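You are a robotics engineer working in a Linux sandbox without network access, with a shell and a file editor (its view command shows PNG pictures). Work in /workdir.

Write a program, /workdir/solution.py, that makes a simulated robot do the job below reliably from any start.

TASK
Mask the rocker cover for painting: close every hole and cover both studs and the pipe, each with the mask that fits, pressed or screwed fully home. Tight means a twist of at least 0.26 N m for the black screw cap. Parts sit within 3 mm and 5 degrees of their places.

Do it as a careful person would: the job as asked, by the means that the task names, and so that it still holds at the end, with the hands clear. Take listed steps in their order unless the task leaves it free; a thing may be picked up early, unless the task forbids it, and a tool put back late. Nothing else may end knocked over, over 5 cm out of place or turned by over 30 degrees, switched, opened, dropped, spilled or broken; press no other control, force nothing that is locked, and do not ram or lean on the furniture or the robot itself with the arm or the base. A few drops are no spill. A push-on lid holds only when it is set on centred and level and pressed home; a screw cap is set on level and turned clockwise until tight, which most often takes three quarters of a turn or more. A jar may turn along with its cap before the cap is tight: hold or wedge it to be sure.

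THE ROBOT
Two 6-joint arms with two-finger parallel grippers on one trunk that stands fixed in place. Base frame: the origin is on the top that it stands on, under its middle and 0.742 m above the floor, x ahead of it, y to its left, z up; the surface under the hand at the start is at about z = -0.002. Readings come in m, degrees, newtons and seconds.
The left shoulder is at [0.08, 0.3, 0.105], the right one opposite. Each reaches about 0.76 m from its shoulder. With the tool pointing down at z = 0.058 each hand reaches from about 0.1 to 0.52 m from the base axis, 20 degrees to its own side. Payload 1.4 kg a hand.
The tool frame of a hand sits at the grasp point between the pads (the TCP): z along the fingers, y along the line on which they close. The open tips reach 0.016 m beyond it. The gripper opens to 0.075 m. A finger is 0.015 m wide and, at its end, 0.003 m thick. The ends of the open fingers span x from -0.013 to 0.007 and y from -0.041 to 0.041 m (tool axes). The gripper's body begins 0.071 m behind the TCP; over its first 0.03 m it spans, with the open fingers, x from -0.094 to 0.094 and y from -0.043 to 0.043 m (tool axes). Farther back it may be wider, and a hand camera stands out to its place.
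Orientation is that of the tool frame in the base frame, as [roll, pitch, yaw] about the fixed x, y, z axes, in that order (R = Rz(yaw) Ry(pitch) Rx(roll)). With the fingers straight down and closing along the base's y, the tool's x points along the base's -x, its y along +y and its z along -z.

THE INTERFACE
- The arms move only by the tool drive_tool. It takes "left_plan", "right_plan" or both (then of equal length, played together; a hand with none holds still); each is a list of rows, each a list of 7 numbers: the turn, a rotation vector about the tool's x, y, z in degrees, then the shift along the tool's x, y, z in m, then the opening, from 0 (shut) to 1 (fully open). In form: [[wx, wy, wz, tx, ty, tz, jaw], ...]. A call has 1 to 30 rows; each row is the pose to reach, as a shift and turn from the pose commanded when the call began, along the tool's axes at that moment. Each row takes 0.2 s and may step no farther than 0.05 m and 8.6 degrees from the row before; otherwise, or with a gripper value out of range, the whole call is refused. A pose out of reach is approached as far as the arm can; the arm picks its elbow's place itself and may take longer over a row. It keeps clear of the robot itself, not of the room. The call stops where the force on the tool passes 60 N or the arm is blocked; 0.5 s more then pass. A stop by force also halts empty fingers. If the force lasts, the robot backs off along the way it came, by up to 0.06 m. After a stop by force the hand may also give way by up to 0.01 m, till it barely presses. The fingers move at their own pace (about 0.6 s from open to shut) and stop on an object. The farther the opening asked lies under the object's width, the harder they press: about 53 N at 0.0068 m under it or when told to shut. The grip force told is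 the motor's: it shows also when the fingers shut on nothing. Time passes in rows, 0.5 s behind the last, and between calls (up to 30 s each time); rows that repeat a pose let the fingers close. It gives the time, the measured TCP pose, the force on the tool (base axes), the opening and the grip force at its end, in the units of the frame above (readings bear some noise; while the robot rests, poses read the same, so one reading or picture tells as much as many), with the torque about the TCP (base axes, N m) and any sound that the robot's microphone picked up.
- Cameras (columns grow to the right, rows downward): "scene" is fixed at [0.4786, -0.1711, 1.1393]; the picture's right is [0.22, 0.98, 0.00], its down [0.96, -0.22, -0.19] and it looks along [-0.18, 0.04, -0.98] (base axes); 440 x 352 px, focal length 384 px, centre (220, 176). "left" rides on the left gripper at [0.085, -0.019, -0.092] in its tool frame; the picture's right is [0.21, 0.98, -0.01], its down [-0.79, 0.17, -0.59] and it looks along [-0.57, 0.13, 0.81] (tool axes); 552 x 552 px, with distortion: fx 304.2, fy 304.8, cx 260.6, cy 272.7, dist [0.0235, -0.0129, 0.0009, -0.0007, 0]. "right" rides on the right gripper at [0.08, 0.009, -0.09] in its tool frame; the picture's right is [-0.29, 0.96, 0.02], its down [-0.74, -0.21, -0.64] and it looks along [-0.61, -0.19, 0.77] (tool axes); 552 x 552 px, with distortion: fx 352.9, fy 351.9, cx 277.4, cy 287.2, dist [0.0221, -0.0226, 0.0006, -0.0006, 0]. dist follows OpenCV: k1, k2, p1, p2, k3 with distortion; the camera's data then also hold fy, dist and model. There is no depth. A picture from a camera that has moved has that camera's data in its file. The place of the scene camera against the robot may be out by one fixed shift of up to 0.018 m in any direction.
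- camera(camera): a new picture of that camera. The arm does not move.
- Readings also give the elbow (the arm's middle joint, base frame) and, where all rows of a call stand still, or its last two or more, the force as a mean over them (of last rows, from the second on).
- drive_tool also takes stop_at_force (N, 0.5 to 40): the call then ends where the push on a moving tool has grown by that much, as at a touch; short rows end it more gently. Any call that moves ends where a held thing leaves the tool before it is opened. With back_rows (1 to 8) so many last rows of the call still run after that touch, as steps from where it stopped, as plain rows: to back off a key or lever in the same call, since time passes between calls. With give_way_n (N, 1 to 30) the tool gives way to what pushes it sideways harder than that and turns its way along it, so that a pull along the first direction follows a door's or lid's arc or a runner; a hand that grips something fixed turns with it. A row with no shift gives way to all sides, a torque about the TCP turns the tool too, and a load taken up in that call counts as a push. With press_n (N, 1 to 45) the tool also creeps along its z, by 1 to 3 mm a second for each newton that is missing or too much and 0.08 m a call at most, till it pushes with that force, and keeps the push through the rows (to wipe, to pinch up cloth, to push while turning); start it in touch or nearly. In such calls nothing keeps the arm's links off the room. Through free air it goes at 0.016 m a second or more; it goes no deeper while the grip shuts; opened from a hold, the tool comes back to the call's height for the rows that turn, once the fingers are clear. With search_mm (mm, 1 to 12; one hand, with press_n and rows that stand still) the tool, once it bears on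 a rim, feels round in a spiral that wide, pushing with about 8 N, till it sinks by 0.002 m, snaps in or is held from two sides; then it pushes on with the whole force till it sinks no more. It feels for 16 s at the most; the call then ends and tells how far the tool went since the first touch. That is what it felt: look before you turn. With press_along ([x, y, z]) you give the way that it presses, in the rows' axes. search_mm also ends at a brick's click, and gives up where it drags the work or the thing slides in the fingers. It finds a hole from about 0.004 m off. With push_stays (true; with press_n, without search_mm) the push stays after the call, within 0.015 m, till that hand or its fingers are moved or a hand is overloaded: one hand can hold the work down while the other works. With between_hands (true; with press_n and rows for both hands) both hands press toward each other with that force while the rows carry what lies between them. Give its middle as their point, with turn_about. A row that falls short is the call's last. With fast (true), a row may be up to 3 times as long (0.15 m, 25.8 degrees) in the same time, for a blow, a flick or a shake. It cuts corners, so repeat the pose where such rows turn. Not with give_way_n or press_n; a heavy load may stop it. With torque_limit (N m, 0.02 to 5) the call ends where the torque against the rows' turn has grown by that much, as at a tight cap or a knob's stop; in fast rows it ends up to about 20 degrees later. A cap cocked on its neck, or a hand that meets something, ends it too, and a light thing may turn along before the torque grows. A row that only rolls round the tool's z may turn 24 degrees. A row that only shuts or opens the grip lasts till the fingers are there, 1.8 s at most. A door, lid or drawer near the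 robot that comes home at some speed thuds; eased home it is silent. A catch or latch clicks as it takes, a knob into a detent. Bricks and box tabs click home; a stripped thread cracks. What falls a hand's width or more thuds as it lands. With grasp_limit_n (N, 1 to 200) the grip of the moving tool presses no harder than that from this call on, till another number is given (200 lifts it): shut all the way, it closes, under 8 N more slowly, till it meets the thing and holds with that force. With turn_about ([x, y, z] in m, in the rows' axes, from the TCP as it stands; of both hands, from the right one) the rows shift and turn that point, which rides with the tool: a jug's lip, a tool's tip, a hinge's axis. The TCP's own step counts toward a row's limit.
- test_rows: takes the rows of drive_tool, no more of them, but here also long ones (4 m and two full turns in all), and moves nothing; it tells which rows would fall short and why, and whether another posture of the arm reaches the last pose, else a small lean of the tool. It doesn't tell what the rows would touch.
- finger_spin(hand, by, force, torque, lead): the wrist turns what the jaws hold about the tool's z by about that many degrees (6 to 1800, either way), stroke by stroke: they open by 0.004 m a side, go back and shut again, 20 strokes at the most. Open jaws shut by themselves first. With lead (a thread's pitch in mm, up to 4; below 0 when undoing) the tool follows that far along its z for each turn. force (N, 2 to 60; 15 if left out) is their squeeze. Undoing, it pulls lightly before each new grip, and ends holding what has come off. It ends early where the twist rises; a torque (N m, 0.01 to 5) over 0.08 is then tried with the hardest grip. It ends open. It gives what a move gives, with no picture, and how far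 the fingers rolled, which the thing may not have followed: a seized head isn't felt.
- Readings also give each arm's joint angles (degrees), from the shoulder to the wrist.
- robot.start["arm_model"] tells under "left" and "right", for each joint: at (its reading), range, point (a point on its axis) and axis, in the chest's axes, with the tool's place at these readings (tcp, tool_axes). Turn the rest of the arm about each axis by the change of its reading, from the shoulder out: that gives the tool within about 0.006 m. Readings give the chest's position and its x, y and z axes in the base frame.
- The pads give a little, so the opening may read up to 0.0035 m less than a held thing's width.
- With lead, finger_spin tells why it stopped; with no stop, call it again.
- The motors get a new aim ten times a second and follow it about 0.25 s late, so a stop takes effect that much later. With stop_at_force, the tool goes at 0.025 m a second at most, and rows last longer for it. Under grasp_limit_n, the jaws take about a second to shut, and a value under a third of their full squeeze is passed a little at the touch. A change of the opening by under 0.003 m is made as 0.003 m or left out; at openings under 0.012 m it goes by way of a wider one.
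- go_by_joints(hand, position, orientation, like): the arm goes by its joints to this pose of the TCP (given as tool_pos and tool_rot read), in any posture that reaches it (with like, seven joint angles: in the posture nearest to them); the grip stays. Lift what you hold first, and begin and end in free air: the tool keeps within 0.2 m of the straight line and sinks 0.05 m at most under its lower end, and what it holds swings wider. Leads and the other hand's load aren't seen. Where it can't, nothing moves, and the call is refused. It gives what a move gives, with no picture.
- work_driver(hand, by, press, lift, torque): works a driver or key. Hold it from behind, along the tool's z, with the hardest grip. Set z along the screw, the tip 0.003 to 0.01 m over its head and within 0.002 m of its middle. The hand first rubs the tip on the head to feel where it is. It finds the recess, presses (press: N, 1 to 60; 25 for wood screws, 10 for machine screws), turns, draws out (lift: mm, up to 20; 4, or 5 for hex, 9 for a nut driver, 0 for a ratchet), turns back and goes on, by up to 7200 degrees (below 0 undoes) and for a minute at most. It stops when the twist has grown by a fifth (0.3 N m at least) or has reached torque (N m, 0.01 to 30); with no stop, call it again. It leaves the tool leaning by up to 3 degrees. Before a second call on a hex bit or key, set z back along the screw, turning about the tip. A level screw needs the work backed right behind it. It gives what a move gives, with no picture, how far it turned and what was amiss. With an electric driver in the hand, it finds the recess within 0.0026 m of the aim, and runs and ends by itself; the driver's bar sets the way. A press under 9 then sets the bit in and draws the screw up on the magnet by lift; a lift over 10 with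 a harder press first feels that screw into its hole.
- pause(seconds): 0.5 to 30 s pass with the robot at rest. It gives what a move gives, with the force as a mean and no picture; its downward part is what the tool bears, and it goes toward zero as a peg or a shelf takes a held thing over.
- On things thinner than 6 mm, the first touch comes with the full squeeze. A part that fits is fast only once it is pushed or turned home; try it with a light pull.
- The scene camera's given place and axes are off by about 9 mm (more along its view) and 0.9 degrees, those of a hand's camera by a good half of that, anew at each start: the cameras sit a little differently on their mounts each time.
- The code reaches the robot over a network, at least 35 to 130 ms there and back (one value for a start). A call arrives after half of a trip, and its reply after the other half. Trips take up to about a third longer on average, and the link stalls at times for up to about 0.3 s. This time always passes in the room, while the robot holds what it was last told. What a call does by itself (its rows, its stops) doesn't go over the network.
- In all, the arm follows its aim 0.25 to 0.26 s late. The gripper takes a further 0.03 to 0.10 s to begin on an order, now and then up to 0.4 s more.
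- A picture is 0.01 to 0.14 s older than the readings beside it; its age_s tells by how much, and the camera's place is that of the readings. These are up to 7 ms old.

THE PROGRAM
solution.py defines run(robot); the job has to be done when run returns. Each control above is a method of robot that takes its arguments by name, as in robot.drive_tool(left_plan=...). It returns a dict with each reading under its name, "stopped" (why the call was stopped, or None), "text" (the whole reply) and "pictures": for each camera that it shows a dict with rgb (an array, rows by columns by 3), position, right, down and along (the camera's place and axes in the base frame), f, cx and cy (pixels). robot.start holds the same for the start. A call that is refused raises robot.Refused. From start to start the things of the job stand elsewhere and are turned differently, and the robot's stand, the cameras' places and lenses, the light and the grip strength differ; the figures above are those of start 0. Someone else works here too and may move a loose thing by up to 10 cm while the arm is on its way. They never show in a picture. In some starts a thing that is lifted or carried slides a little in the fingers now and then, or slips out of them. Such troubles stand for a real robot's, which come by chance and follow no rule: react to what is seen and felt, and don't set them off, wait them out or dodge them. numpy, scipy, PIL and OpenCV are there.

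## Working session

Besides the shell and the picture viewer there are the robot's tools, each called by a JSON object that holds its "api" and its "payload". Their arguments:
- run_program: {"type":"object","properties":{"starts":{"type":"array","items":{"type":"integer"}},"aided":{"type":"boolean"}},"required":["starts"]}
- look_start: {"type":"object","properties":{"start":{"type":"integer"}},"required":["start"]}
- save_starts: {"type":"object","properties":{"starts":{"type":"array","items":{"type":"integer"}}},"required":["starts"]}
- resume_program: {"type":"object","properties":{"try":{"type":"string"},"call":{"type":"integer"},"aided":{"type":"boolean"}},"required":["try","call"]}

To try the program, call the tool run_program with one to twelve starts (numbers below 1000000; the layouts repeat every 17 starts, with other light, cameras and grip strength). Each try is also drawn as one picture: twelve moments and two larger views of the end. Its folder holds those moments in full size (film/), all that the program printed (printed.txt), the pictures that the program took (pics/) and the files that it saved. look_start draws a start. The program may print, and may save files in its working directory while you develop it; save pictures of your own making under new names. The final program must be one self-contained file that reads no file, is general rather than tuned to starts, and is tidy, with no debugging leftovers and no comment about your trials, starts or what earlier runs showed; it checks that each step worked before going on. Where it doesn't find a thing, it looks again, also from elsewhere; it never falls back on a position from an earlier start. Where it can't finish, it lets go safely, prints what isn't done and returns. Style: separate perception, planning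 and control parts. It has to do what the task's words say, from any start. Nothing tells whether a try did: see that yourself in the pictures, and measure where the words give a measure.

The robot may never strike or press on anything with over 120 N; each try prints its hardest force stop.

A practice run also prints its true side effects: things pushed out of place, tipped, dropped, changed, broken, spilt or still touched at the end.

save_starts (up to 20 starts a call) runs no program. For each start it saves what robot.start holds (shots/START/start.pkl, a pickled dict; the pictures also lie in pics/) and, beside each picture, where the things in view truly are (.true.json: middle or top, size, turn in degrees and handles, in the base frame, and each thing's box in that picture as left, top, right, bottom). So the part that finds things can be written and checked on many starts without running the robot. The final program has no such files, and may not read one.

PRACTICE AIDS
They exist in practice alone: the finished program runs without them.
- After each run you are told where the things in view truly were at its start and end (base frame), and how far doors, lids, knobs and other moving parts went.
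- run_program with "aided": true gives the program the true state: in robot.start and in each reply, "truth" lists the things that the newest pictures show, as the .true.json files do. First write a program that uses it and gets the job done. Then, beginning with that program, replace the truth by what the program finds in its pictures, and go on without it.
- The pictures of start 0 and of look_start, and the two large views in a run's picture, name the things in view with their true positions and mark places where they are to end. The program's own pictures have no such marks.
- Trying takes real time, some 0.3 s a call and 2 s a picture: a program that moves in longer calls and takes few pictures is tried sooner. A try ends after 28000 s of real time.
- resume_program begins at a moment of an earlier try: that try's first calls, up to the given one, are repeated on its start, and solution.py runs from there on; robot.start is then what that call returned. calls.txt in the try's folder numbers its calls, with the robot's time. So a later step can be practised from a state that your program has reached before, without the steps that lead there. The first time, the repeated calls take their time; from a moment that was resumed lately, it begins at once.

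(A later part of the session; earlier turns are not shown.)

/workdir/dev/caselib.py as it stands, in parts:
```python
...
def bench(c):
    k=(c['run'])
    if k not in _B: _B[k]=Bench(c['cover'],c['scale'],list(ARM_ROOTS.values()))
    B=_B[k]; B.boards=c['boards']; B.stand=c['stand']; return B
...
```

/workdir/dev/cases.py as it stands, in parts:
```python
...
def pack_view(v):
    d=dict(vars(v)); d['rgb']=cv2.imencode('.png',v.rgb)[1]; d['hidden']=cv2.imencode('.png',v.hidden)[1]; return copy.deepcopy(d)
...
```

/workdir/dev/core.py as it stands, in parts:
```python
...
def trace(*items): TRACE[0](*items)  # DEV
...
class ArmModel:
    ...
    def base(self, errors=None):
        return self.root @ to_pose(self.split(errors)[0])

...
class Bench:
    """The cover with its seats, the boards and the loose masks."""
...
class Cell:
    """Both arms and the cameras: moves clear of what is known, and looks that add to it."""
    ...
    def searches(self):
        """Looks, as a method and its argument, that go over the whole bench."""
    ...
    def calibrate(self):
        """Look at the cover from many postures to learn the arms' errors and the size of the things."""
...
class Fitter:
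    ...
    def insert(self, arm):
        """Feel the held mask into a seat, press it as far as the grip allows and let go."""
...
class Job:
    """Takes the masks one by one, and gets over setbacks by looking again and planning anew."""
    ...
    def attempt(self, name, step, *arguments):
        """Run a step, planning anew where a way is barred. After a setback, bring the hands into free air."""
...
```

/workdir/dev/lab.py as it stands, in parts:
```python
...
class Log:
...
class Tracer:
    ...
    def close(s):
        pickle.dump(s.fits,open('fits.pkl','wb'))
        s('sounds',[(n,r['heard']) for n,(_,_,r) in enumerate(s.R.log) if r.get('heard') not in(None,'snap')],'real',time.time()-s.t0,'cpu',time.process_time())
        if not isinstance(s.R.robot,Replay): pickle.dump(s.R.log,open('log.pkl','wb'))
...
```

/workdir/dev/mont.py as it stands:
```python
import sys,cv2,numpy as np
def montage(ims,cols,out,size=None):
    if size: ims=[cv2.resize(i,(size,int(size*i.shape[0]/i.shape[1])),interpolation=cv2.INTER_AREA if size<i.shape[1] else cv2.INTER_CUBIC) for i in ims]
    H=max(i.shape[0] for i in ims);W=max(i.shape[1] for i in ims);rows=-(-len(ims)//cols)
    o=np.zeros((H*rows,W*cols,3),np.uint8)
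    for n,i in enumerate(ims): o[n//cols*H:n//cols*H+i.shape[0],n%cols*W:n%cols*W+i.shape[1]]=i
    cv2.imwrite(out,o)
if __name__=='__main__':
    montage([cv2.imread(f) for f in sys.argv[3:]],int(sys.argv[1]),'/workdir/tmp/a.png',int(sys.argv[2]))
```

```bash
cd /workdir && cat dev/lab.py dev/cases.py dev/caselib.py dev/build.sh dev/old.py dev/show.py dev/fit.py
```

```text
# development helpers: a logging robot and a small stand-in for the task layer
import sys,pickle,time,json; sys.path.insert(0,'/workdir/dev')
from core import *
np.set_printoptions(precision=2,suppress=True,linewidth=200)
class Log:
    def __init__(s,robot): s.robot=robot; s.log=[('start',{},packed('start',robot.start))]; s.Refused=robot.Refused; s.start=robot.start; s.tag=None; s.truth=robot.start.get('truth')
    def __getattr__(s,n):
        f=getattr(s.robot,n)
        def g(**k):
            r=f(**k); r['tag']=s.tag; s.log.append((n,k,packed(n,r)))
            if r.get('truth'): s.truth=r['truth']
            return r
        return g
    def save(s): pickle.dump(s.log,open('log.pkl','wb'))
def overlay(view,solids,pose,size=200,text='',patch=None,zoom=0.75):
    P=solids.edges(view,pose)[1]; c=(P.min(0)+P.max(0))/2; z=size/2*zoom/max(abs(P-c).max(),5); M=np.c_[np.eye(2)*z,size/2-z*c]
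    im=(255*(view.rgb[...,::-1]/255.)**0.7).astype('u1'); im[view.hidden>0]=im[view.hidden>0]*0.8+np.array([40,0,40])
    if patch is not None: im=np.dstack([patch.likeness*255,patch.likeness*255,patch.blob*255]).astype('u1')
    im=cv2.warpAffine(im,M,(size,size),flags=cv2.INTER_CUBIC)
    for q in (P-c)*z+size/2: im[int(round(q[1])),int(round(q[0]))]=(255,255,255) if patch is None else (0,0,255)
    cv2.putText(im,text,(1,11),0,.38,(0,0,0),2); cv2.putText(im,text,(1,11),0,.38,(255,255,255)); return im
from mont import montage
import traceback,copy,os
class Tracer:
    "writes trace.txt, fits.pkl and sheets of the fits"
    def __init__(s,R): s.R=R; s.f=open('trace.txt','w'); s.ims=[]; s.fits=[]; s.t0=time.time(); s.last=None; TRACE[0]=s
    def now(s): return next(r['t'] for _,_,r in s.R.log[::-1] if 't' in r)
    def __call__(s,tag,*a):
        f=lambda x:'['+' '.join(f'{v:.1f}' if x.dtype.kind=='f' else str(v) for v in x.ravel())+']' if isinstance(x,np.ndarray) and x.ndim else f'{float(x):.3g}' if isinstance(x,(float,np.floating,np.ndarray)) else str(x)
        if a and isinstance(a[0],Kind):
            kind,solids,fit,patches=a[:4]; pose,ov=fit.pose,fit.overlap; n=len(s.fits); ims=[]
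            for p in patches:
                try: ims.append(cv2.imencode('.jpg',overlay(p.view,solids,pose,260,f'{n} {tag} {ov:.2f}',zoom=.55),[1,93])[1])
                except Exception: pass
            s.fits.append(ims)
            a=(f'#{n}',kind.name.split()[0],*([(pose@shift(*kind.middle))[:3,3]/MM] if tag=='examine' else []),f'tilt {np.arccos(np.clip(pose[2,2],-1,1))/DEG:.0f} ov {ov:.2f}/{fit.merit:.2f}')+a[4:]
        if tag=='entry':
            seat,arm,nudge=a; t=true_thing(s.R,seat.kind.name,seat.point) if s.R.truth else {}
            a=(nudge,((arm.tool@arm.held)[:3,3]-seat.point)/MM,arm.reading('contact_force')[2],'true',t.get('centre',[0,0,0])[2],t.get('tilt'))
        if tag=='SETBACK': a+=([x.name for x in traceback.extract_tb(a[1].__traceback__)][1:],)
        if tag in('press','screw'):
            s.f.write((f'\n[{len(s.R.log)-1}] {tag}' if s.last!=tag else '')+' '+'/'.join(f(round(x,1 if abs(x)>1.5 else 2) if not isinstance(x,str) else x) for x in a if not isinstance(x,str) or x))
        else: s.f.write(f'\n[{len(s.R.log)-1} t{s.now():.0f}] {tag} '+' '.join(map(f,a)))
        s.last=tag; s.f.flush()
    def close(s):
        pickle.dump(s.fits,open('fits.pkl','wb'))
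        s('sounds',[(n,r['heard']) for n,(_,_,r) in enumerate(s.R.log) if r.get('heard') not in(None,'snap')],'real',time.time()-s.t0,'cpu',time.process_time())
        if not isinstance(s.R.robot,Replay): pickle.dump(s.R.log,open('log.pkl','wb'))
def packed(n,r):
    return {**r,'pictures':{c:{**p,'rgb':cv2.imencode('.png',np.ascontiguousarray(p['rgb'],np.uint8))[1]} for c,p in r['pictures'].items()} if n in('start','camera') else {}}
def unpacked(r): return {**r,'pictures':{c:{**p,'rgb':cv2.imdecode(p['rgb'],1)} for c,p in r['pictures'].items()}}
class End(BaseException): pass
class Replay:
    "plays a logged run back; ends where the calls differ"
    class Refused(Exception): pass
    def __init__(s,run,upto=10**9): s.log=pickle.load(open(f'/workdir/runs/{run}/log.pkl','rb')); s.start=unpacked(s.log[0][2]); s.n=0; s.upto=upto
    def __getattr__(s,name):
        def g(**k):
            s.n+=1
            if s.n>=min(len(s.log),s.upto+1) or s.log[s.n][0]!=name or set(k)!=set(s.log[s.n][1]): raise End(s.n,name)
            return unpacked(s.log[s.n][2])
        return g
def heard(text): return [l for l in text.split('\n') if not l.startswith(('t:','left_','right_','chest'))]
def true_thing(R,name,near):
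    T=[t for t in R.truth if t['name']==name]
    return min(T,key=lambda t:norm(np.subtract(t['centre'],near))) if T else {}
# records the inputs of every fit, with the truth, for offline tests
import sys,pickle,copy; sys.path.insert(0,'/workdir/dev')
import numpy as np, cv2, core
def pack_view(v):
    d=dict(vars(v)); d['rgb']=cv2.imencode('.png',v.rgb)[1]; d['hidden']=cv2.imencode('.png',v.hidden)[1]; return copy.deepcopy(d)
def unpack_view(d):
    v=core.View.__new__(core.View); vars(v).update(copy.deepcopy(d)); v.rgb=cv2.imdecode(d['rgb'],1); v.hidden=cv2.imdecode(d['hidden'],0); return v
def record(R,T):
    cases=[]; S={}
    init=core.Bench.__init__
    def init2(B,*a): init(B,*a); S['B']=B
    core.Bench.__init__=init2
    def add(tag,kind,view,**k):
        B=S['B']; cases.append(dict(tag=tag,n=len(T.fits),call=len(R.log)-1,kind=kind.name,scale=B.scale,cover=B.cover,view=pack_view(view),truth=R.truth,truth0=R.start.get('truth'),boards=copy.deepcopy(B.boards),stand=B.stand,**copy.deepcopy(k)))
    fh,fs,rf=core.fit_held,core.fit_seated,core.Bench.refit
    def fit_held(kind,view,*a,**k): add('held',kind,view,args=a,kw=k); return fh(kind,view,*a,**k)
    def fit_seated(kind,view,*a): add('seated',kind,view,args=a); return fs(kind,view,*a)
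    def refit(B,m,view): add('examine',m.kind,view,args=(m.point,m.floor,m.doubt,len(m.patches))); return rf(B,m,view)
    core.fit_held,core.fit_seated,core.Bench.refit=fit_held,fit_seated,refit
    return cases
def sift(R):
    note=core.Bench.note_masks; norm=core.norm
    def sifted(B,v):
        note(B,v); c=[t for t in R.start['truth'] if t['name']=='rocker cover'][0]; off=B.cover[:2,3]-c['centre'][:2]
        for m in B.masks:
            if not hasattr(m,'ok'): m.ok=any(t['name']==m.kind.name and norm(t['centre'][:2]+off-m.point[:2])<.03 for t in R.start['truth']+R.truth)
            if not m.failures: m.oddness=min(m.oddness,.4)
        B.masks=[m for m in B.masks if m.ok]
    core.Bench.note_masks=sifted
import sys; sys.path.insert(0,'/workdir/dev')
from lab import *
import core,cases,glob
def load(run):
    C=pickle.load(open(glob.glob('/workdir/runs/'+run.replace('_','_start')+'/cases.pkl')[0],'rb'))
    for c in C: c['run']=run
    return C
_B={}
def bench(c):
    k=(c['run'])
    if k not in _B: _B[k]=Bench(c['cover'],c['scale'],list(ARM_ROOTS.values()))
    B=_B[k]; B.boards=c['boards']; B.stand=c['stand']; return B
def kind_of(c): return [k for k in bench(c).kinds if k.name==c['kind']][0]
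def truth_of(c,near):
    t0=[t for t in c['truth0'] if t['name']=='rocker cover'][0]; z0=min(t['foot_top_z'][0] for t in c['truth0'] if t['name']=='mask board')
    W=c['cover']@inverse(shift(*t0['centre'][:2],z0)@turn('z',t0['yaw']*DEG))
    T=[(apply(W,np.array([t['centre']]))[0],t['tilt']) for t in c['truth'] if t['name']==c['kind']]
    return min(T,key=lambda t:norm(t[0]-near),default=(np.full(3,np.nan),np.nan))
def point_of(c):
    k=kind_of(c); a=c['args']
    return apply(a[0]@a[1],k.middle[None])[0] if c['tag']=='held' else apply(a[0],k.middle[None])[0] if c['tag']=='seated' else a[0]
def crop(im,v,p,size=170,r=.03):
    c=v.project(p[None])[0]; z=size/2/(r/norm(p-v.eye)*v.focal[0]); return cv2.warpAffine(im,np.c_[np.eye(2)*z,size/2-z*c],(size,size),flags=cv2.INTER_CUBIC)
#!/bin/sh
# build.sh            -> dev/core.py (for experiments)
# build.sh final      -> also solution.py, without the DEV lines
cd /workdir; cat src/*.py > dev/core.py
if [ "$1" = final ]; then grep -v '# DEV$' dev/core.py > solution.py; fi
# views of the early probe runs with the new code
import sys,pickle,json,os,time; sys.path.insert(0,'/workdir/dev')
from core import *; import vis; from mont import montage
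np.set_printoptions(precision=2,suppress=True,linewidth=200)
ROOT={'left':shift(.06,.3,.105),'right':shift(.06,-.3,.105)}
def rpose(r,h):
    T=shift(*r[h+'_tool_pos']); T[:3,:3]=Rotation.from_euler('xyz',r[h+'_tool_rot'],degrees=True).as_matrix(); return T
def load(run):
    st,V=vis.views(run); t=[t for t in json.load(open(f'/workdir/shots/{run.split("start")[1]}/pics/000_scene.true.json'))['things'] if t['name']=='rocker cover'][0]; k=t['size'][0]/0.39
    models={h:ArmModel(ROOT[h],inverse(rpose(st,h))@reported_pose(st['pictures'][h])) for h in HANDS}
    C=Calibration(models,shift(*t['centre'][:2])@turn('z',t['yaw']*DEG),k*1.01); out={h:[] for h in HANDS}
    for v in V:
        h=v['cam']
        if h=='scene': continue
        w=View(v['pic']); q=solve_joints(inverse(ROOT[h])@w.pose@inverse(models[h].given_mount)); w.q=q; w.lead=v['tag'][2]-q; rims=find_rims(w)
        P=[p for p in match_pattern(w,rims,COVER_HOLES*C.scale,12*MM,0.25) if (abs(to_twist(inverse(C.cover)@p[0]))<[.08,.08,1,1,1,.25]).all()]
        if not P or (P[0][1]>=0).sum()<3: continue
        s=sight_holes(w,rims,C.holes,P[0][1],pose_spread(20,4)); w.s=s
        if np.isfinite(s[:,0]).sum()>=4: C.add_view(h,q,w.lead,w,s); out[h].append(w)
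    return C,out,k
def truth(s):
    "things of start s, filled up from the other starts of its layout"
    out=[]
    for n in [s]*(s<80)+[a for a in range(s%17,80,17) if a!=s]:
        for c in ('scene','left','right'):
            for t in json.load(open(f'/workdir/shots/{n}/pics/000_{c}.true.json'))['things']:
                if not any(o['name']==t['name'] and norm(np.subtract(o['centre'],t['centre'])[:2])<0.03 for o in out): out.append(t)
    return out
# show.py RUN SIZE COLS call[:zoom[:u,v]] ...  -> tmp/a.png with the pictures of these calls
import sys; sys.path.insert(0,'/workdir/dev')
from lab import *
import glob
run='/workdir/runs/'+sys.argv[1].replace('_','_start'); L=pickle.load(open(run+'/log.pkl','rb')); ims=[]; S=int(sys.argv[2])
for a in sys.argv[4:]:
    a=a.split(':'); n=int(a[0])
    while L[n][0]!='camera': n-=1
    im=list(unpacked(L[n][2])['pictures'].values())[0]['rgb'][...,::-1]; z=S/im.shape[1]*(float(a[1]) if len(a)>1 else 1)
    c=np.array(eval(a[2])) if len(a)>2 else np.array(im.shape[1::-1])/2
    im=cv2.warpAffine((255*(im/255.)**.8).astype('u1'),np.c_[np.eye(2)*z,S/2-z*c],(S,S),flags=cv2.INTER_CUBIC)
    cv2.putText(im,f"{n} {L[n][1]['camera']}",(2,13),0,.45,(0,0,0),3); cv2.putText(im,f"{n} {L[n][1]['camera']}",(2,13),0,.45,(255,255,255)); ims.append(im)
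montage(ims,int(sys.argv[3]),'/workdir/tmp/a.png')
# fit.py SIZE COLS RUN n[:view] ... [RUN n ...] -> tmp/a.png with these fits
import sys,pickle,cv2; sys.path.insert(0,'/workdir/dev')
from mont import montage
ims=[]
for a in sys.argv[3:]:
    if '_' in a: F=pickle.load(open('/workdir/runs/'+a.replace('_','_start')+'/fits.pkl','rb')); continue
    a=a.split(':'); V=F[int(a[0])]; ims+=[cv2.imdecode(v,1) for v in ([V[int(a[1])]] if len(a)>1 else V)]
montage(ims,int(sys.argv[2]),'/workdir/tmp/a.png',int(sys.argv[1]))
```

```bash
cd /workdir && ls shots/3 shots/3/pics runs/019_start6 | head -50; du -sh runs shots; df -h . | tail -1; free -m
```

```text
runs/019_start6:
calls.txt
cases.pkl
film
film.png
fits.pkl
log.pkl
pics
printed.txt
solution.py
trace.txt

shots/3:
pics
start.pkl

shots/3/pics:
000_left.json
000_left.png
000_left.true.json
000_right.json
000_right.png
000_right.true.json
000_scene.json
000_scene.png
000_scene.true.json
1.6G	runs
258M	shots
/dev/vda        252G  3.2G   78G   4% /
               total        used        free      shared  buff/cache   available
Mem:            3984         309        3713          13         172        3675
Swap:              0           0           0
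```

```bash
cd /workdir && sh dev/build.sh && cat > solution.py <<'EOF'
import sys; sys.path.insert(0,'/workdir/dev')
from lab import *
import core,cases,resource
def run(robot):
    R=Log(robot); T=Tracer(R); V=[]
    take=core.Cell.take_in
    def take_in(C,cam,view,rims):
        r=take(C,cam,view,rims); V.append(dict(cam=cam,view=cases.pack_view(view),boards=copy.deepcopy(C.bench.boards),call=len(R.log)-1)); return r
    core.Cell.take_in=take_in; core.Bench.note_masks=lambda *a:None
    try:
        cell=core.Cell(R); cell.calibrate(); trace('calibrated',cell.calibration.scale)
        job=core.Job(cell); job.attempt('boards',cell.look_at_boards)
        S=list(cell.searches())
        for s in S[:1]+S[3:9]: job.attempt('search',*s)
        B=cell.bench
        pickle.dump(dict(V=V,cover=B.cover,scale=B.scale,stand=B.stand,bases=[a.model.base() for a in cell.arms],truths=[(n,r['truth']) for n,(_,_,r) in enumerate(R.log) if r.get('truth')]),open('survey.pkl','wb'))
    except Exception: trace('CRASH',traceback.format_exc()[-1200:])
    finally: trace('rss',resource.getrusage(0).ru_maxrss//1024); T.close()
EOF
```

```text
(no output)
```

{"api": "run_program", "payload": {"starts": [17,18,19,20,21,22,40,24,25], "aided": true}}

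```text
start 17: the program ran to its end; ended at 136 s after 112 calls; force stops 0; side effects: none; picture: runs/021_start17/film.png
truly, at the start (base frame, m): blue bung middle [0.585, -0.381, 0.017], turned -116.0 degrees; blue bung middle [0.201, -0.465, 0.017], turned 77.0 degrees; blue bung middle [0.374, 0.296, 0.017], turned -54.0 degrees; blue bung middle [0.464, 0.235, 0.017], turned -74.0 degrees; yellow bung middle [0.441, -0.514, 0.025], turned 136.0 degrees; yellow bung middle [0.498, -0.143, 0.008], turned 104.0 degrees; yellow bung middle [0.499, -0.275, 0.008], turned 21.0 degrees; yellow bung middle [0.251, 0.058, 0.011], turned 103.0 degrees; green stud cap middle [0.371, -0.442, 0.034], turned 142.0 degrees; red pipe cap middle [0.337, 0.207, 0.037], turned -1.0 degrees; black screw cap middle [0.407, -0.634, 0.015], turned -171.0 degrees; orange sensor mask middle [0.244, 0.305, 0.014], turned 166.0 degrees; mask board middle [0.384, -0.516, 0.01], turned 111.0 degrees; mask board middle [0.302, 0.173, 0.01], turned 88.0 degrees; rocker cover middle [0.346, -0.165, 0.044], turned 100.0 degrees
truly, at the end (base frame, m): blue bung middle [0.585, -0.381, 0.017], turned -116.0 degrees; blue bung middle [0.201, -0.465, 0.017], turned 77.0 degrees; blue bung middle [0.374, 0.296, 0.017], turned -54.0 degrees; blue bung middle [0.464, 0.235, 0.017], turned -74.0 degrees; yellow bung middle [0.498, -0.143, 0.008], turned 104.0 degrees; yellow bung middle [0.499, -0.275, 0.008], turned 21.0 degrees; yellow bung middle [0.251, 0.058, 0.011], turned 103.0 degrees; green stud cap middle [0.371, -0.442, 0.034], turned 142.0 degrees; green stud cap middle [0.276, 0.223, 0.034], turned -140.0 degrees; red pipe cap middle [0.337, 0.207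, 0.037], turned -1.0 degrees; black screw cap middle [0.407, -0.634, 0.015], turned -171.0 degrees; orange sensor mask middle [0.244, 0.305, 0.014], turned 166.0 degrees; rocker cover middle [0.346, -0.165, 0.044], turned 100.0 degrees; mask board middle [0.384, -0.516, 0.01], turned 111.0 degrees

start 18: the program ran to its end; ended at 154 s after 128 calls; force stops 0; side effects: none; picture: runs/021_start18/film.png
truly, at the start (base frame, m): blue bung middle [0.487, -0.09, 0.014], turned -9.0 degrees; blue bung middle [0.449, 0.143, 0.014], turned 108.0 degrees; blue bung middle [0.528, -0.261, 0.014], turned -144.0 degrees; blue bung middle [0.418, -0.643, 0.014], turned -14.0 degrees; yellow bung middle [0.403, 0.11, 0.006], turned -177.0 degrees; yellow bung middle [0.143, -0.271, 0.006], turned -63.0 degrees; yellow bung middle [0.355, 0.237, 0.006], turned -18.0 degrees; yellow bung middle [0.619, -0.387, 0.006], turned -64.0 degrees; green stud cap middle [0.376, -0.523, 0.029], turned 61.0 degrees; red pipe cap middle [0.325, -0.553, 0.031], turned 78.0 degrees; black screw cap middle [0.125, 0.082, 0.012], turned 33.0 degrees; orange sensor mask middle [0.51, -0.642, 0.011], turned -72.0 degrees; mask board middle [0.279, 0.152, 0.008], turned -54.0 degrees; mask board middle [0.375, -0.494, 0.008], turned -75.0 degrees; rocker cover middle [0.319, -0.17, 0.037], turned -75.0 degrees
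truly, at the end (base frame, m): blue bung middle [0.487, -0.09, 0.014], turned -9.0 degrees; blue bung middle [0.449, 0.143, 0.014], turned 108.0 degrees; blue bung middle [0.528, -0.261, 0.014], turned -144.0 degrees; blue bung middle [0.418, -0.643, 0.014], turned -14.0 degrees; yellow bung middle [0.403, 0.11, 0.006], turned -177.0 degrees; yellow bung middle [0.143, -0.271, 0.006], turned -63.0 degrees; yellow bung middle [0.355, 0.237, 0.006], turned -18.0 degrees; yellow bung middle [0.619, -0.387, 0.006], turned -64.0 degrees; black screw cap middle [0.125, 0.082, 0.012], turned 33.0 degrees; orange sensor mask middle [0.51, -0.642, 0.011], turned -72.0 degrees; mask board middle [0.375, -0.494, 0.008], turned -75.0 degrees; mask board middle [0.279, 0.152, 0.008], turned -54.0 degrees; rocker cover middle [0.319, -0.17, 0.037], turned -75.0 degrees

start 19: the program ran to its end; ended at 150 s after 111 calls; force stops 0; side effects: none; picture: runs/021_start19/film.png
truly, at the start (base frame, m): blue bung middle [0.607, -0.457, 0.011], turned -56.0 degrees; blue bung middle [0.126, 0.183, 0.011], turned 97.0 degrees; blue bung middle [0.576, 0.116, 0.011], turned 171.0 degrees; yellow bung middle [0.496, -0.196, 0.002], turned -37.0 degrees; yellow bung middle [0.195, 0.207, 0.002], turned 125.0 degrees; yellow bung middle [0.505, -0.331, 0.002], turned 110.0 degrees; yellow bung middle [0.229, 0.039, 0.002], turned 175.0 degrees; green stud cap middle [0.355, 0.345, 0.027], turned 35.0 degrees; green stud cap middle [0.345, -0.316, 0.027], turned -169.0 degrees; red pipe cap middle [0.41, -0.327, 0.03], turned 155.0 degrees; black screw cap middle [0.212, -0.292, 0.009], turned 13.0 degrees; orange sensor mask middle [0.36, 0.428,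 0.008], turned -136.0 degrees; mask board middle [0.353, 0.309, 0.005], turned 93.0 degrees; mask board middle [0.363, -0.37, 0.005], turned 82.0 degrees; rocker cover middle [0.354, -0.047, 0.036], turned 90.0 degrees
truly, at the end (base frame, m): blue bung middle [0.607, -0.457, 0.011], turned -56.0 degrees; blue bung middle [0.126, 0.183, 0.011], turned 97.0 degrees; blue bung middle [0.576, 0.116, 0.011], turned 171.0 degrees; yellow bung middle [0.496, -0.196, 0.002], turned -37.0 degrees; yellow bung middle [0.195, 0.207, 0.002], turned 125.0 degrees; yellow bung middle [0.505, -0.331, 0.002], turned 110.0 degrees; yellow bung middle [0.229, 0.039, 0.002], turned 175.0 degrees; green stud cap middle [0.355, 0.345, 0.027], turned 35.0 degrees; red pipe cap middle [0.41, -0.327, 0.03], turned 155.0 degrees; black screw cap middle [0.212, -0.292, 0.009], turned 13.0 degrees; orange sensor mask middle [0.36, 0.428, 0.008], turned -136.0 degrees; mask board middle [0.353, 0.309, 0.005], turned 93.0 degrees; mask board middle [0.363, -0.37, 0.005], turned 82.0 degrees; rocker cover middle [0.354, -0.047, 0.036], turned 90.0 degrees

start 20: the program ran to its end; ended at 139 s after 112 calls; force stops 0; side effects: none; picture: runs/021_start20/film.png
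truly, at the start (base frame, m): blue bung middle [0.191, -0.038, 0.01], turned -10.0 degrees; blue bung middle [0.34, -0.379, 0.01], turned 156.0 degrees; blue bung middle [0.219, 0.218, 0.01], turned 6.0 degrees; blue bung middle [0.209, 0.438, 0.01], turned 142.0 degrees; yellow bung middle [0.476, -0.141, 0.001], turned 23.0 degrees; yellow bung middle [0.481, 0.565, 0.001], turned 132.0 degrees; yellow bung middle [0.466, -0.362, 0.001], turned -132.0 degrees; yellow bung middle [0.484, 0.509, 0.001], turned 146.0 degrees; green stud cap middle [0.415, -0.204, 0.025], turned -166.0 degrees; green stud cap middle [0.432, 0.47, 0.025], turned -148.0 degrees; red pipe cap middle [0.482, 0.434, 0.028], turned -99.0 degrees; black screw cap middle [0.485, -0.083, 0.008], turned 158.0 degrees; orange sensor mask middle [0.597, 0.203, 0.007], turned 81.0 degrees; mask board middle [0.428, -0.263, 0.004], turned 86.0 degrees; mask board middle [0.419, 0.412, 0.004], turned 78.0 degrees; rocker cover middle [0.37, 0.108, 0.034], turned 82.0 degrees
truly, at the end (base frame, m): blue bung middle [0.191, -0.038, 0.01], turned -10.0 degrees; blue bung middle [0.34, -0.379, 0.01], turned 156.0 degrees; blue bung middle [0.219, 0.218, 0.01], turned 6.0 degrees; blue bung middle [0.209, 0.438, 0.01], turned 142.0 degrees; yellow bung middle [0.476, -0.141, 0.001], turned 23.0 degrees; yellow bung middle [0.481, 0.565, 0.001], turned 132.0 degrees; yellow bung middle [0.466, -0.362, 0.001], turned -132.0 degrees; yellow bung middle [0.484, 0.509, 0.001], turned 146.0 degrees; green stud cap middle [0.415, -0.204, 0.025], turned -166.0 degrees; green stud cap middle [0.432, 0.47, 0.025], turned -148.0 degrees; red pipe cap middle [0.482, 0.434, 0.028], turned -99.0 degrees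; black screw cap middle [0.485, -0.083, 0.008], turned 158.0 degrees; orange sensor mask middle [0.597, 0.203, 0.007], turned 81.0 degrees; mask board middle [0.428, -0.263, 0.004], turned 86.0 degrees; rocker cover middle [0.37, 0.108, 0.034], turned 82.0 degrees; mask board middle [0.419, 0.412, 0.004], turned 78.0 degrees

start 21: the program ran to its end; ended at 141 s after 113 calls; force stops 0; side effects: none; picture: runs/021_start21/film.png
truly, at the start (base frame, m): blue bung middle [0.225, -0.44, 0.011], turned 36.0 degrees; blue bung middle [0.189, -0.624, 0.011], turned -88.0 degrees; blue bung middle [0.19, -0.07, 0.011], turned 34.0 degrees; blue bung middle [0.354, 0.086, 0.011], turned -38.0 degrees; yellow bung middle [0.113, 0.018, 0.002], turned 151.0 degrees; yellow bung middle [0.525, -0.427, 0.002], turned -60.0 degrees; green stud cap middle [0.392, -0.471, 0.025], turned 11.0 degrees; red pipe cap middle [0.339, 0.254, 0.028], turned 156.0 degrees; black screw cap middle [0.266, -0.514, 0.009], turned -180.0 degrees; orange sensor mask middle [0.54, 0.094, 0.008], turned 74.0 degrees; mask board middle [0.327, 0.19, 0.005], turned 110.0 degrees; mask board middle [0.382, -0.509, 0.005], turned 95.0 degrees; rocker cover middle [0.349, -0.159, 0.034], turned 96.0 degrees
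truly, at the end (base frame, m): blue bung middle [0.225, -0.44, 0.011], turned 36.0 degrees; blue bung middle [0.189, -0.624, 0.011], turned -88.0 degrees; blue bung middle [0.19, -0.07, 0.011], turned 34.0 degrees; blue bung middle [0.354, 0.086, 0.011], turned -38.0 degrees; yellow bung middle [0.113, 0.018, 0.002], turned 151.0 degrees; yellow bung middle [0.525, -0.427, 0.002], turned -60.0 degrees; green stud cap middle [0.392, -0.471, 0.025], turned 11.0 degrees; black screw cap middle [0.266, -0.514, 0.009], turned -180.0 degrees; orange sensor mask middle [0.54, 0.094, 0.008], turned 74.0 degrees; mask board middle [0.382, -0.509, 0.005], turned 95.0 degrees; mask board middle [0.327, 0.19, 0.005], turned 110.0 degrees; rocker cover middle [0.349, -0.159, 0.034], turned 96.0 degrees

start 22: the program ran to its end; ended at 137 s after 114 calls; force stops 0; side effects: none; picture: runs/021_start22/film.png
truly, at the start (base frame, m): blue bung middle [0.601, -0.336, 0.012], turned 42.0 degrees; blue bung middle [0.328, -0.601, 0.014], turned -76.0 degrees; blue bung middle [0.37, 0.3, 0.012], turned 158.0 degrees; blue bung middle [0.513, 0.133, 0.012], turned -160.0 degrees; yellow bung middle [0.464, -0.512, 0.002], turned -48.0 degrees; yellow bung middle [0.543, -0.206, 0.002], turned 71.0 degrees; yellow bung middle [0.619, -0.223, 0.002], turned -26.0 degrees; yellow bung middle [0.162, 0.256, 0.002], turned -91.0 degrees; green stud cap middle [0.292, -0.47, 0.028], turned -10.0 degrees; green stud cap middle [0.326, 0.214, 0.028], turned 2.0 degrees; red pipe cap middle [0.38, 0.231, 0.031], turned 37.0 degrees; black screw cap middle [0.2, -0.35, 0.01], turned -143.0 degrees; orange sensor mask middle [0.113, 0.062, 0.008], turned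 -56.0 degrees; mask board middle [0.288, -0.514, 0.005], turned 104.0 degrees; mask board middle [0.315, 0.181, 0.005], turned 97.0 degrees; rocker cover middle [0.339, -0.163, 0.037], turned 96.0 degrees
truly, at the end (base frame, m): blue bung middle [0.601, -0.336, 0.012], turned 42.0 degrees; blue bung middle [0.328, -0.601, 0.014], turned -76.0 degrees; blue bung middle [0.37, 0.3, 0.012], turned 158.0 degrees; blue bung middle [0.513, 0.133, 0.012], turned -160.0 degrees; yellow bung middle [0.464, -0.512, 0.002], turned -48.0 degrees; yellow bung middle [0.543, -0.206, 0.002], turned 71.0 degrees; yellow bung middle [0.619, -0.223, 0.002], turned -26.0 degrees; yellow bung middle [0.162, 0.256, 0.002], turned -91.0 degrees; green stud cap middle [0.292, -0.47, 0.028], turned -10.0 degrees; green stud cap middle [0.326, 0.214, 0.028], turned 2.0 degrees; red pipe cap middle [0.38, 0.231, 0.031], turned 37.0 degrees; black screw cap middle [0.2, -0.35, 0.01], turned -143.0 degrees; orange sensor mask middle [0.113, 0.062, 0.008], turned -56.0 degrees; rocker cover middle [0.339, -0.163, 0.037], turned 96.0 degrees; mask board middle [0.288, -0.514, 0.005], turned 104.0 degrees

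start 40: the program ran to its end; ended at 144 s after 114 calls; force stops 0; side effects: none; picture: runs/021_start40/film.png
truly, at the start (base frame, m): blue bung middle [0.099, -0.139, 0.012], turned -95.0 degrees; blue bung middle [0.122, -0.22, 0.012], turned -128.0 degrees; blue bung middle [0.147, 0.176, 0.012], turned -73.0 degrees; blue bung middle [0.472, 0.263, 0.012], turned -87.0 degrees; yellow bung middle [0.364, -0.431, 0.003], turned -135.0 degrees; yellow bung middle [0.293, 0.469, 0.003], turned 117.0 degrees; yellow bung middle [0.208, -0.352, 0.003], turned -166.0 degrees; yellow bung middle [0.346, 0.254, 0.003], turned -12.0 degrees; green stud cap middle [0.324, -0.285, 0.027], turned -61.0 degrees; green stud cap middle [0.333, 0.374, 0.027], turned 145.0 degrees; red pipe cap middle [0.364, 0.401, 0.03], turned -25.0 degrees; black screw cap middle [0.45, -0.406, 0.01], turned 119.0 degrees; orange sensor mask middle [0.524, 0.175, 0.009], turned -129.0 degrees; mask board middle [0.329, 0.347, 0.006], turned 92.0 degrees; mask board middle [0.325, -0.348, 0.006], turned 95.0 degrees; rocker cover middle [0.32, -0.012, 0.036], turned 90.0 degrees
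truly, at the end (base frame, m): blue bung middle [0.099, -0.139, 0.012], turned -95.0 degrees; blue bung middle [0.122, -0.22, 0.012], turned -128.0 degrees; blue bung middle [0.147, 0.176, 0.012], turned -73.0 degrees; blue bung middle [0.472, 0.263, 0.012], turned -87.0 degrees; yellow bung middle [0.293, 0.469, 0.003], turned 117.0 degrees; yellow bung middle [0.208, -0.352, 0.003], turned -166.0 degrees; yellow bung middle [0.346, 0.254, 0.003], turned -12.0 degrees; green stud cap middle [0.324, -0.285, 0.027], turned -61.0 degrees; green stud cap middle [0.333, 0.374, 0.027], turned 145.0 degrees; red pipe cap middle [0.364, 0.401, 0.03], turned -25.0 degrees; black screw cap middle [0.45, -0.406, 0.01], turned 119.0 degrees; orange sensor mask middle [0.524, 0.175, 0.009], turned -129.0 degrees; rocker cover middle [0.32, -0.012, 0.036], turned 90.0 degrees; mask board middle [0.325, -0.348, 0.006], turned 95.0 degrees; mask board middle [0.329, 0.347, 0.006], turned 92.0 degrees

start 24: the program ran to its end; ended at 143 s after 115 calls; force stops 0; side effects: none; picture: runs/021_start24/film.png
truly, at the start (base frame, m): blue bung middle [0.344, -0.446, 0.015], turned -87.0 degrees; blue bung middle [0.142, -0.577, 0.015], turned 121.0 degrees; blue bung middle [0.497, -0.025, 0.015], turned -50.0 degrees; blue bung middle [0.129, -0.085, 0.015], turned -112.0 degrees; yellow bung middle [0.483, -0.354, 0.005], turned -82.0 degrees; yellow bung middle [0.45, 0.161, 0.005], turned -31.0 degrees; yellow bung middle [0.451, -0.606, 0.005], turned -48.0 degrees; yellow bung middle [0.17, -0.15, 0.005], turned 169.0 degrees; green stud cap middle [0.317, 0.179, 0.031], turned 71.0 degrees; red pipe cap middle [0.388, 0.171, 0.033],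 turned 46.0 degrees; black screw cap middle [0.22, -0.506, 0.013], turned -147.0 degrees; orange sensor mask middle [0.112, 0.098, 0.011], turned -91.0 degrees; rocker cover middle [0.322, -0.209, 0.04], turned 92.0 degrees; mask board middle [0.334, 0.139, 0.008], turned 95.0 degrees; mask board middle [0.341, -0.543, 0.008], turned 86.0 degrees
truly, at the end (base frame, m): blue bung middle [0.344, -0.446, 0.015], turned -87.0 degrees; blue bung middle [0.142, -0.577, 0.015], turned 121.0 degrees; blue bung middle [0.497, -0.025, 0.015], turned -50.0 degrees; blue bung middle [0.129, -0.085, 0.015], turned -112.0 degrees; yellow bung middle [0.483, -0.354, 0.005], turned -82.0 degrees; yellow bung middle [0.45, 0.161, 0.005], turned -31.0 degrees; yellow bung middle [0.451, -0.606, 0.005], turned -48.0 degrees; yellow bung middle [0.17, -0.15, 0.005], turned 169.0 degrees; green stud cap middle [0.317, 0.179, 0.031], turned 71.0 degrees; red pipe cap middle [0.388, 0.171, 0.033], turned 46.0 degrees; black screw cap middle [0.22, -0.506, 0.013], turned -147.0 degrees; orange sensor mask middle [0.112, 0.098, 0.011], turned -91.0 degrees; mask board middle [0.341, -0.543, 0.008], turned 86.0 degrees; rocker cover middle [0.322, -0.209, 0.04], turned 92.0 degrees

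start 25: the program ran to its end; ended at 137 s after 113 calls; force stops 0; side effects: none; picture: runs/021_start25/film.png
truly, at the start (base frame, m): blue bung middle [0.039, -0.52, 0.016], turned 132.0 degrees; blue bung middle [0.049, -0.425, 0.016], turned 92.0 degrees; blue bung middle [0.219, 0.024, 0.016], turned -80.0 degrees; blue bung middle [0.099, -0.081, 0.016], turned -110.0 degrees; yellow bung middle [0.403, -0.414, 0.008], turned -7.0 degrees; yellow bung middle [0.181, -0.079, 0.008], turned 121.0 degrees; yellow bung middle [0.213, -0.606, 0.017], turned -73.0 degrees; yellow bung middle [0.452, -0.064, 0.008], turned -46.0 degrees; green stud cap middle [0.339, -0.578, 0.031], turned 85.0 degrees; green stud cap middle [0.358, 0.125, 0.031], turned -135.0 degrees; red pipe cap middle [0.395, 0.169, 0.034], turned -65.0 degrees; black screw cap middle [0.216, -0.721, 0.015], turned -47.0 degrees; orange sensor mask middle [0.101, 0.045, 0.013], turned 37.0 degrees; rocker cover middle [0.295, -0.25, 0.04], turned 81.0 degrees; mask board middle [0.377, 0.102, 0.01], turned 111.0 degrees; mask board middle [0.283, -0.613, 0.01], turned 42.0 degrees
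truly, at the end (base frame, m): blue bung middle [0.039, -0.52, 0.016], turned 132.0 degrees; blue bung middle [0.219, 0.024, 0.016], turned -80.0 degrees; blue bung middle [0.099, -0.081, 0.016], turned -110.0 degrees; yellow bung middle [0.403, -0.414, 0.008], turned -7.0 degrees; yellow bung middle [0.181, -0.079, 0.008], turned 121.0 degrees; yellow bung middle [0.213, -0.606, 0.017], turned -73.0 degrees; yellow bung middle [0.452, -0.064, 0.008], turned -46.0 degrees; green stud cap middle [0.339, -0.578, 0.031], turned 85.0 degrees; green stud cap middle [0.358, 0.125, 0.031], turned -135.0 degrees; red pipe cap middle [0.395, 0.169, 0.034], turned -65.0 degrees; black screw cap middle [0.216, -0.721, 0.015], turned -47.0 degrees; orange sensor mask middle [0.101, 0.045, 0.013], turned 37.0 degrees; rocker cover middle [0.295, -0.25, 0.04], turned 81.0 degrees; mask board middle [0.283, -0.613, 0.01], turned 42.0 degrees
```

```bash
cd /workdir; tail -n 5 runs/021_start*/trace.txt | cut -c1-200 | grep -v '^$'
```

```text
==> runs/021_start17/trace.txt <==
[83 t99] calibrated 1.08
[112 t136] rss 230
[112 t136] sounds [] real 130 cpu 7.36
==> runs/021_start18/trace.txt <==
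[99 t118] calibrated 0.943
[128 t154] rss 273
[128 t154] sounds [] real 147 cpu 7.8
==> runs/021_start19/trace.txt <==
[61 t78] lag [0.8 0.3 0.8 0.9 1.3 -4.7] [0.1 -0.5 0.5]
[82 t107] calibrated 1.03
[111 t149] rss 230
[111 t149] sounds [] real 138 cpu 7.66
==> runs/021_start20/trace.txt <==
[82 t98] calibrated 0.985
[112 t139] rss 229
[112 t139] sounds [] real 131 cpu 7.54
==> runs/021_start21/trace.txt <==
[84 t101] calibrated 0.94
[113 t140] rss 229
[113 t140] sounds [] real 131 cpu 7.77
==> runs/021_start22/trace.txt <==
[85 t102] calibrated 1.05
[114 t137] rss 229
[114 t137] sounds [] real 133 cpu 7.7
==> runs/021_start24/trace.txt <==
[86 t106] calibrated 1.03
[115 t143] rss 230
[115 t143] sounds [] real 134 cpu 7.42
==> runs/021_start25/trace.txt <==
[83 t96] calibrated 0.958
[113 t137] rss 229
[113 t137] sounds [] real 129 cpu 6.93
==> runs/021_start40/trace.txt <==
[85 t107] calibrated 0.988
[114 t144] rss 230
[114 t144] sounds [] real 134 cpu 7.95
```

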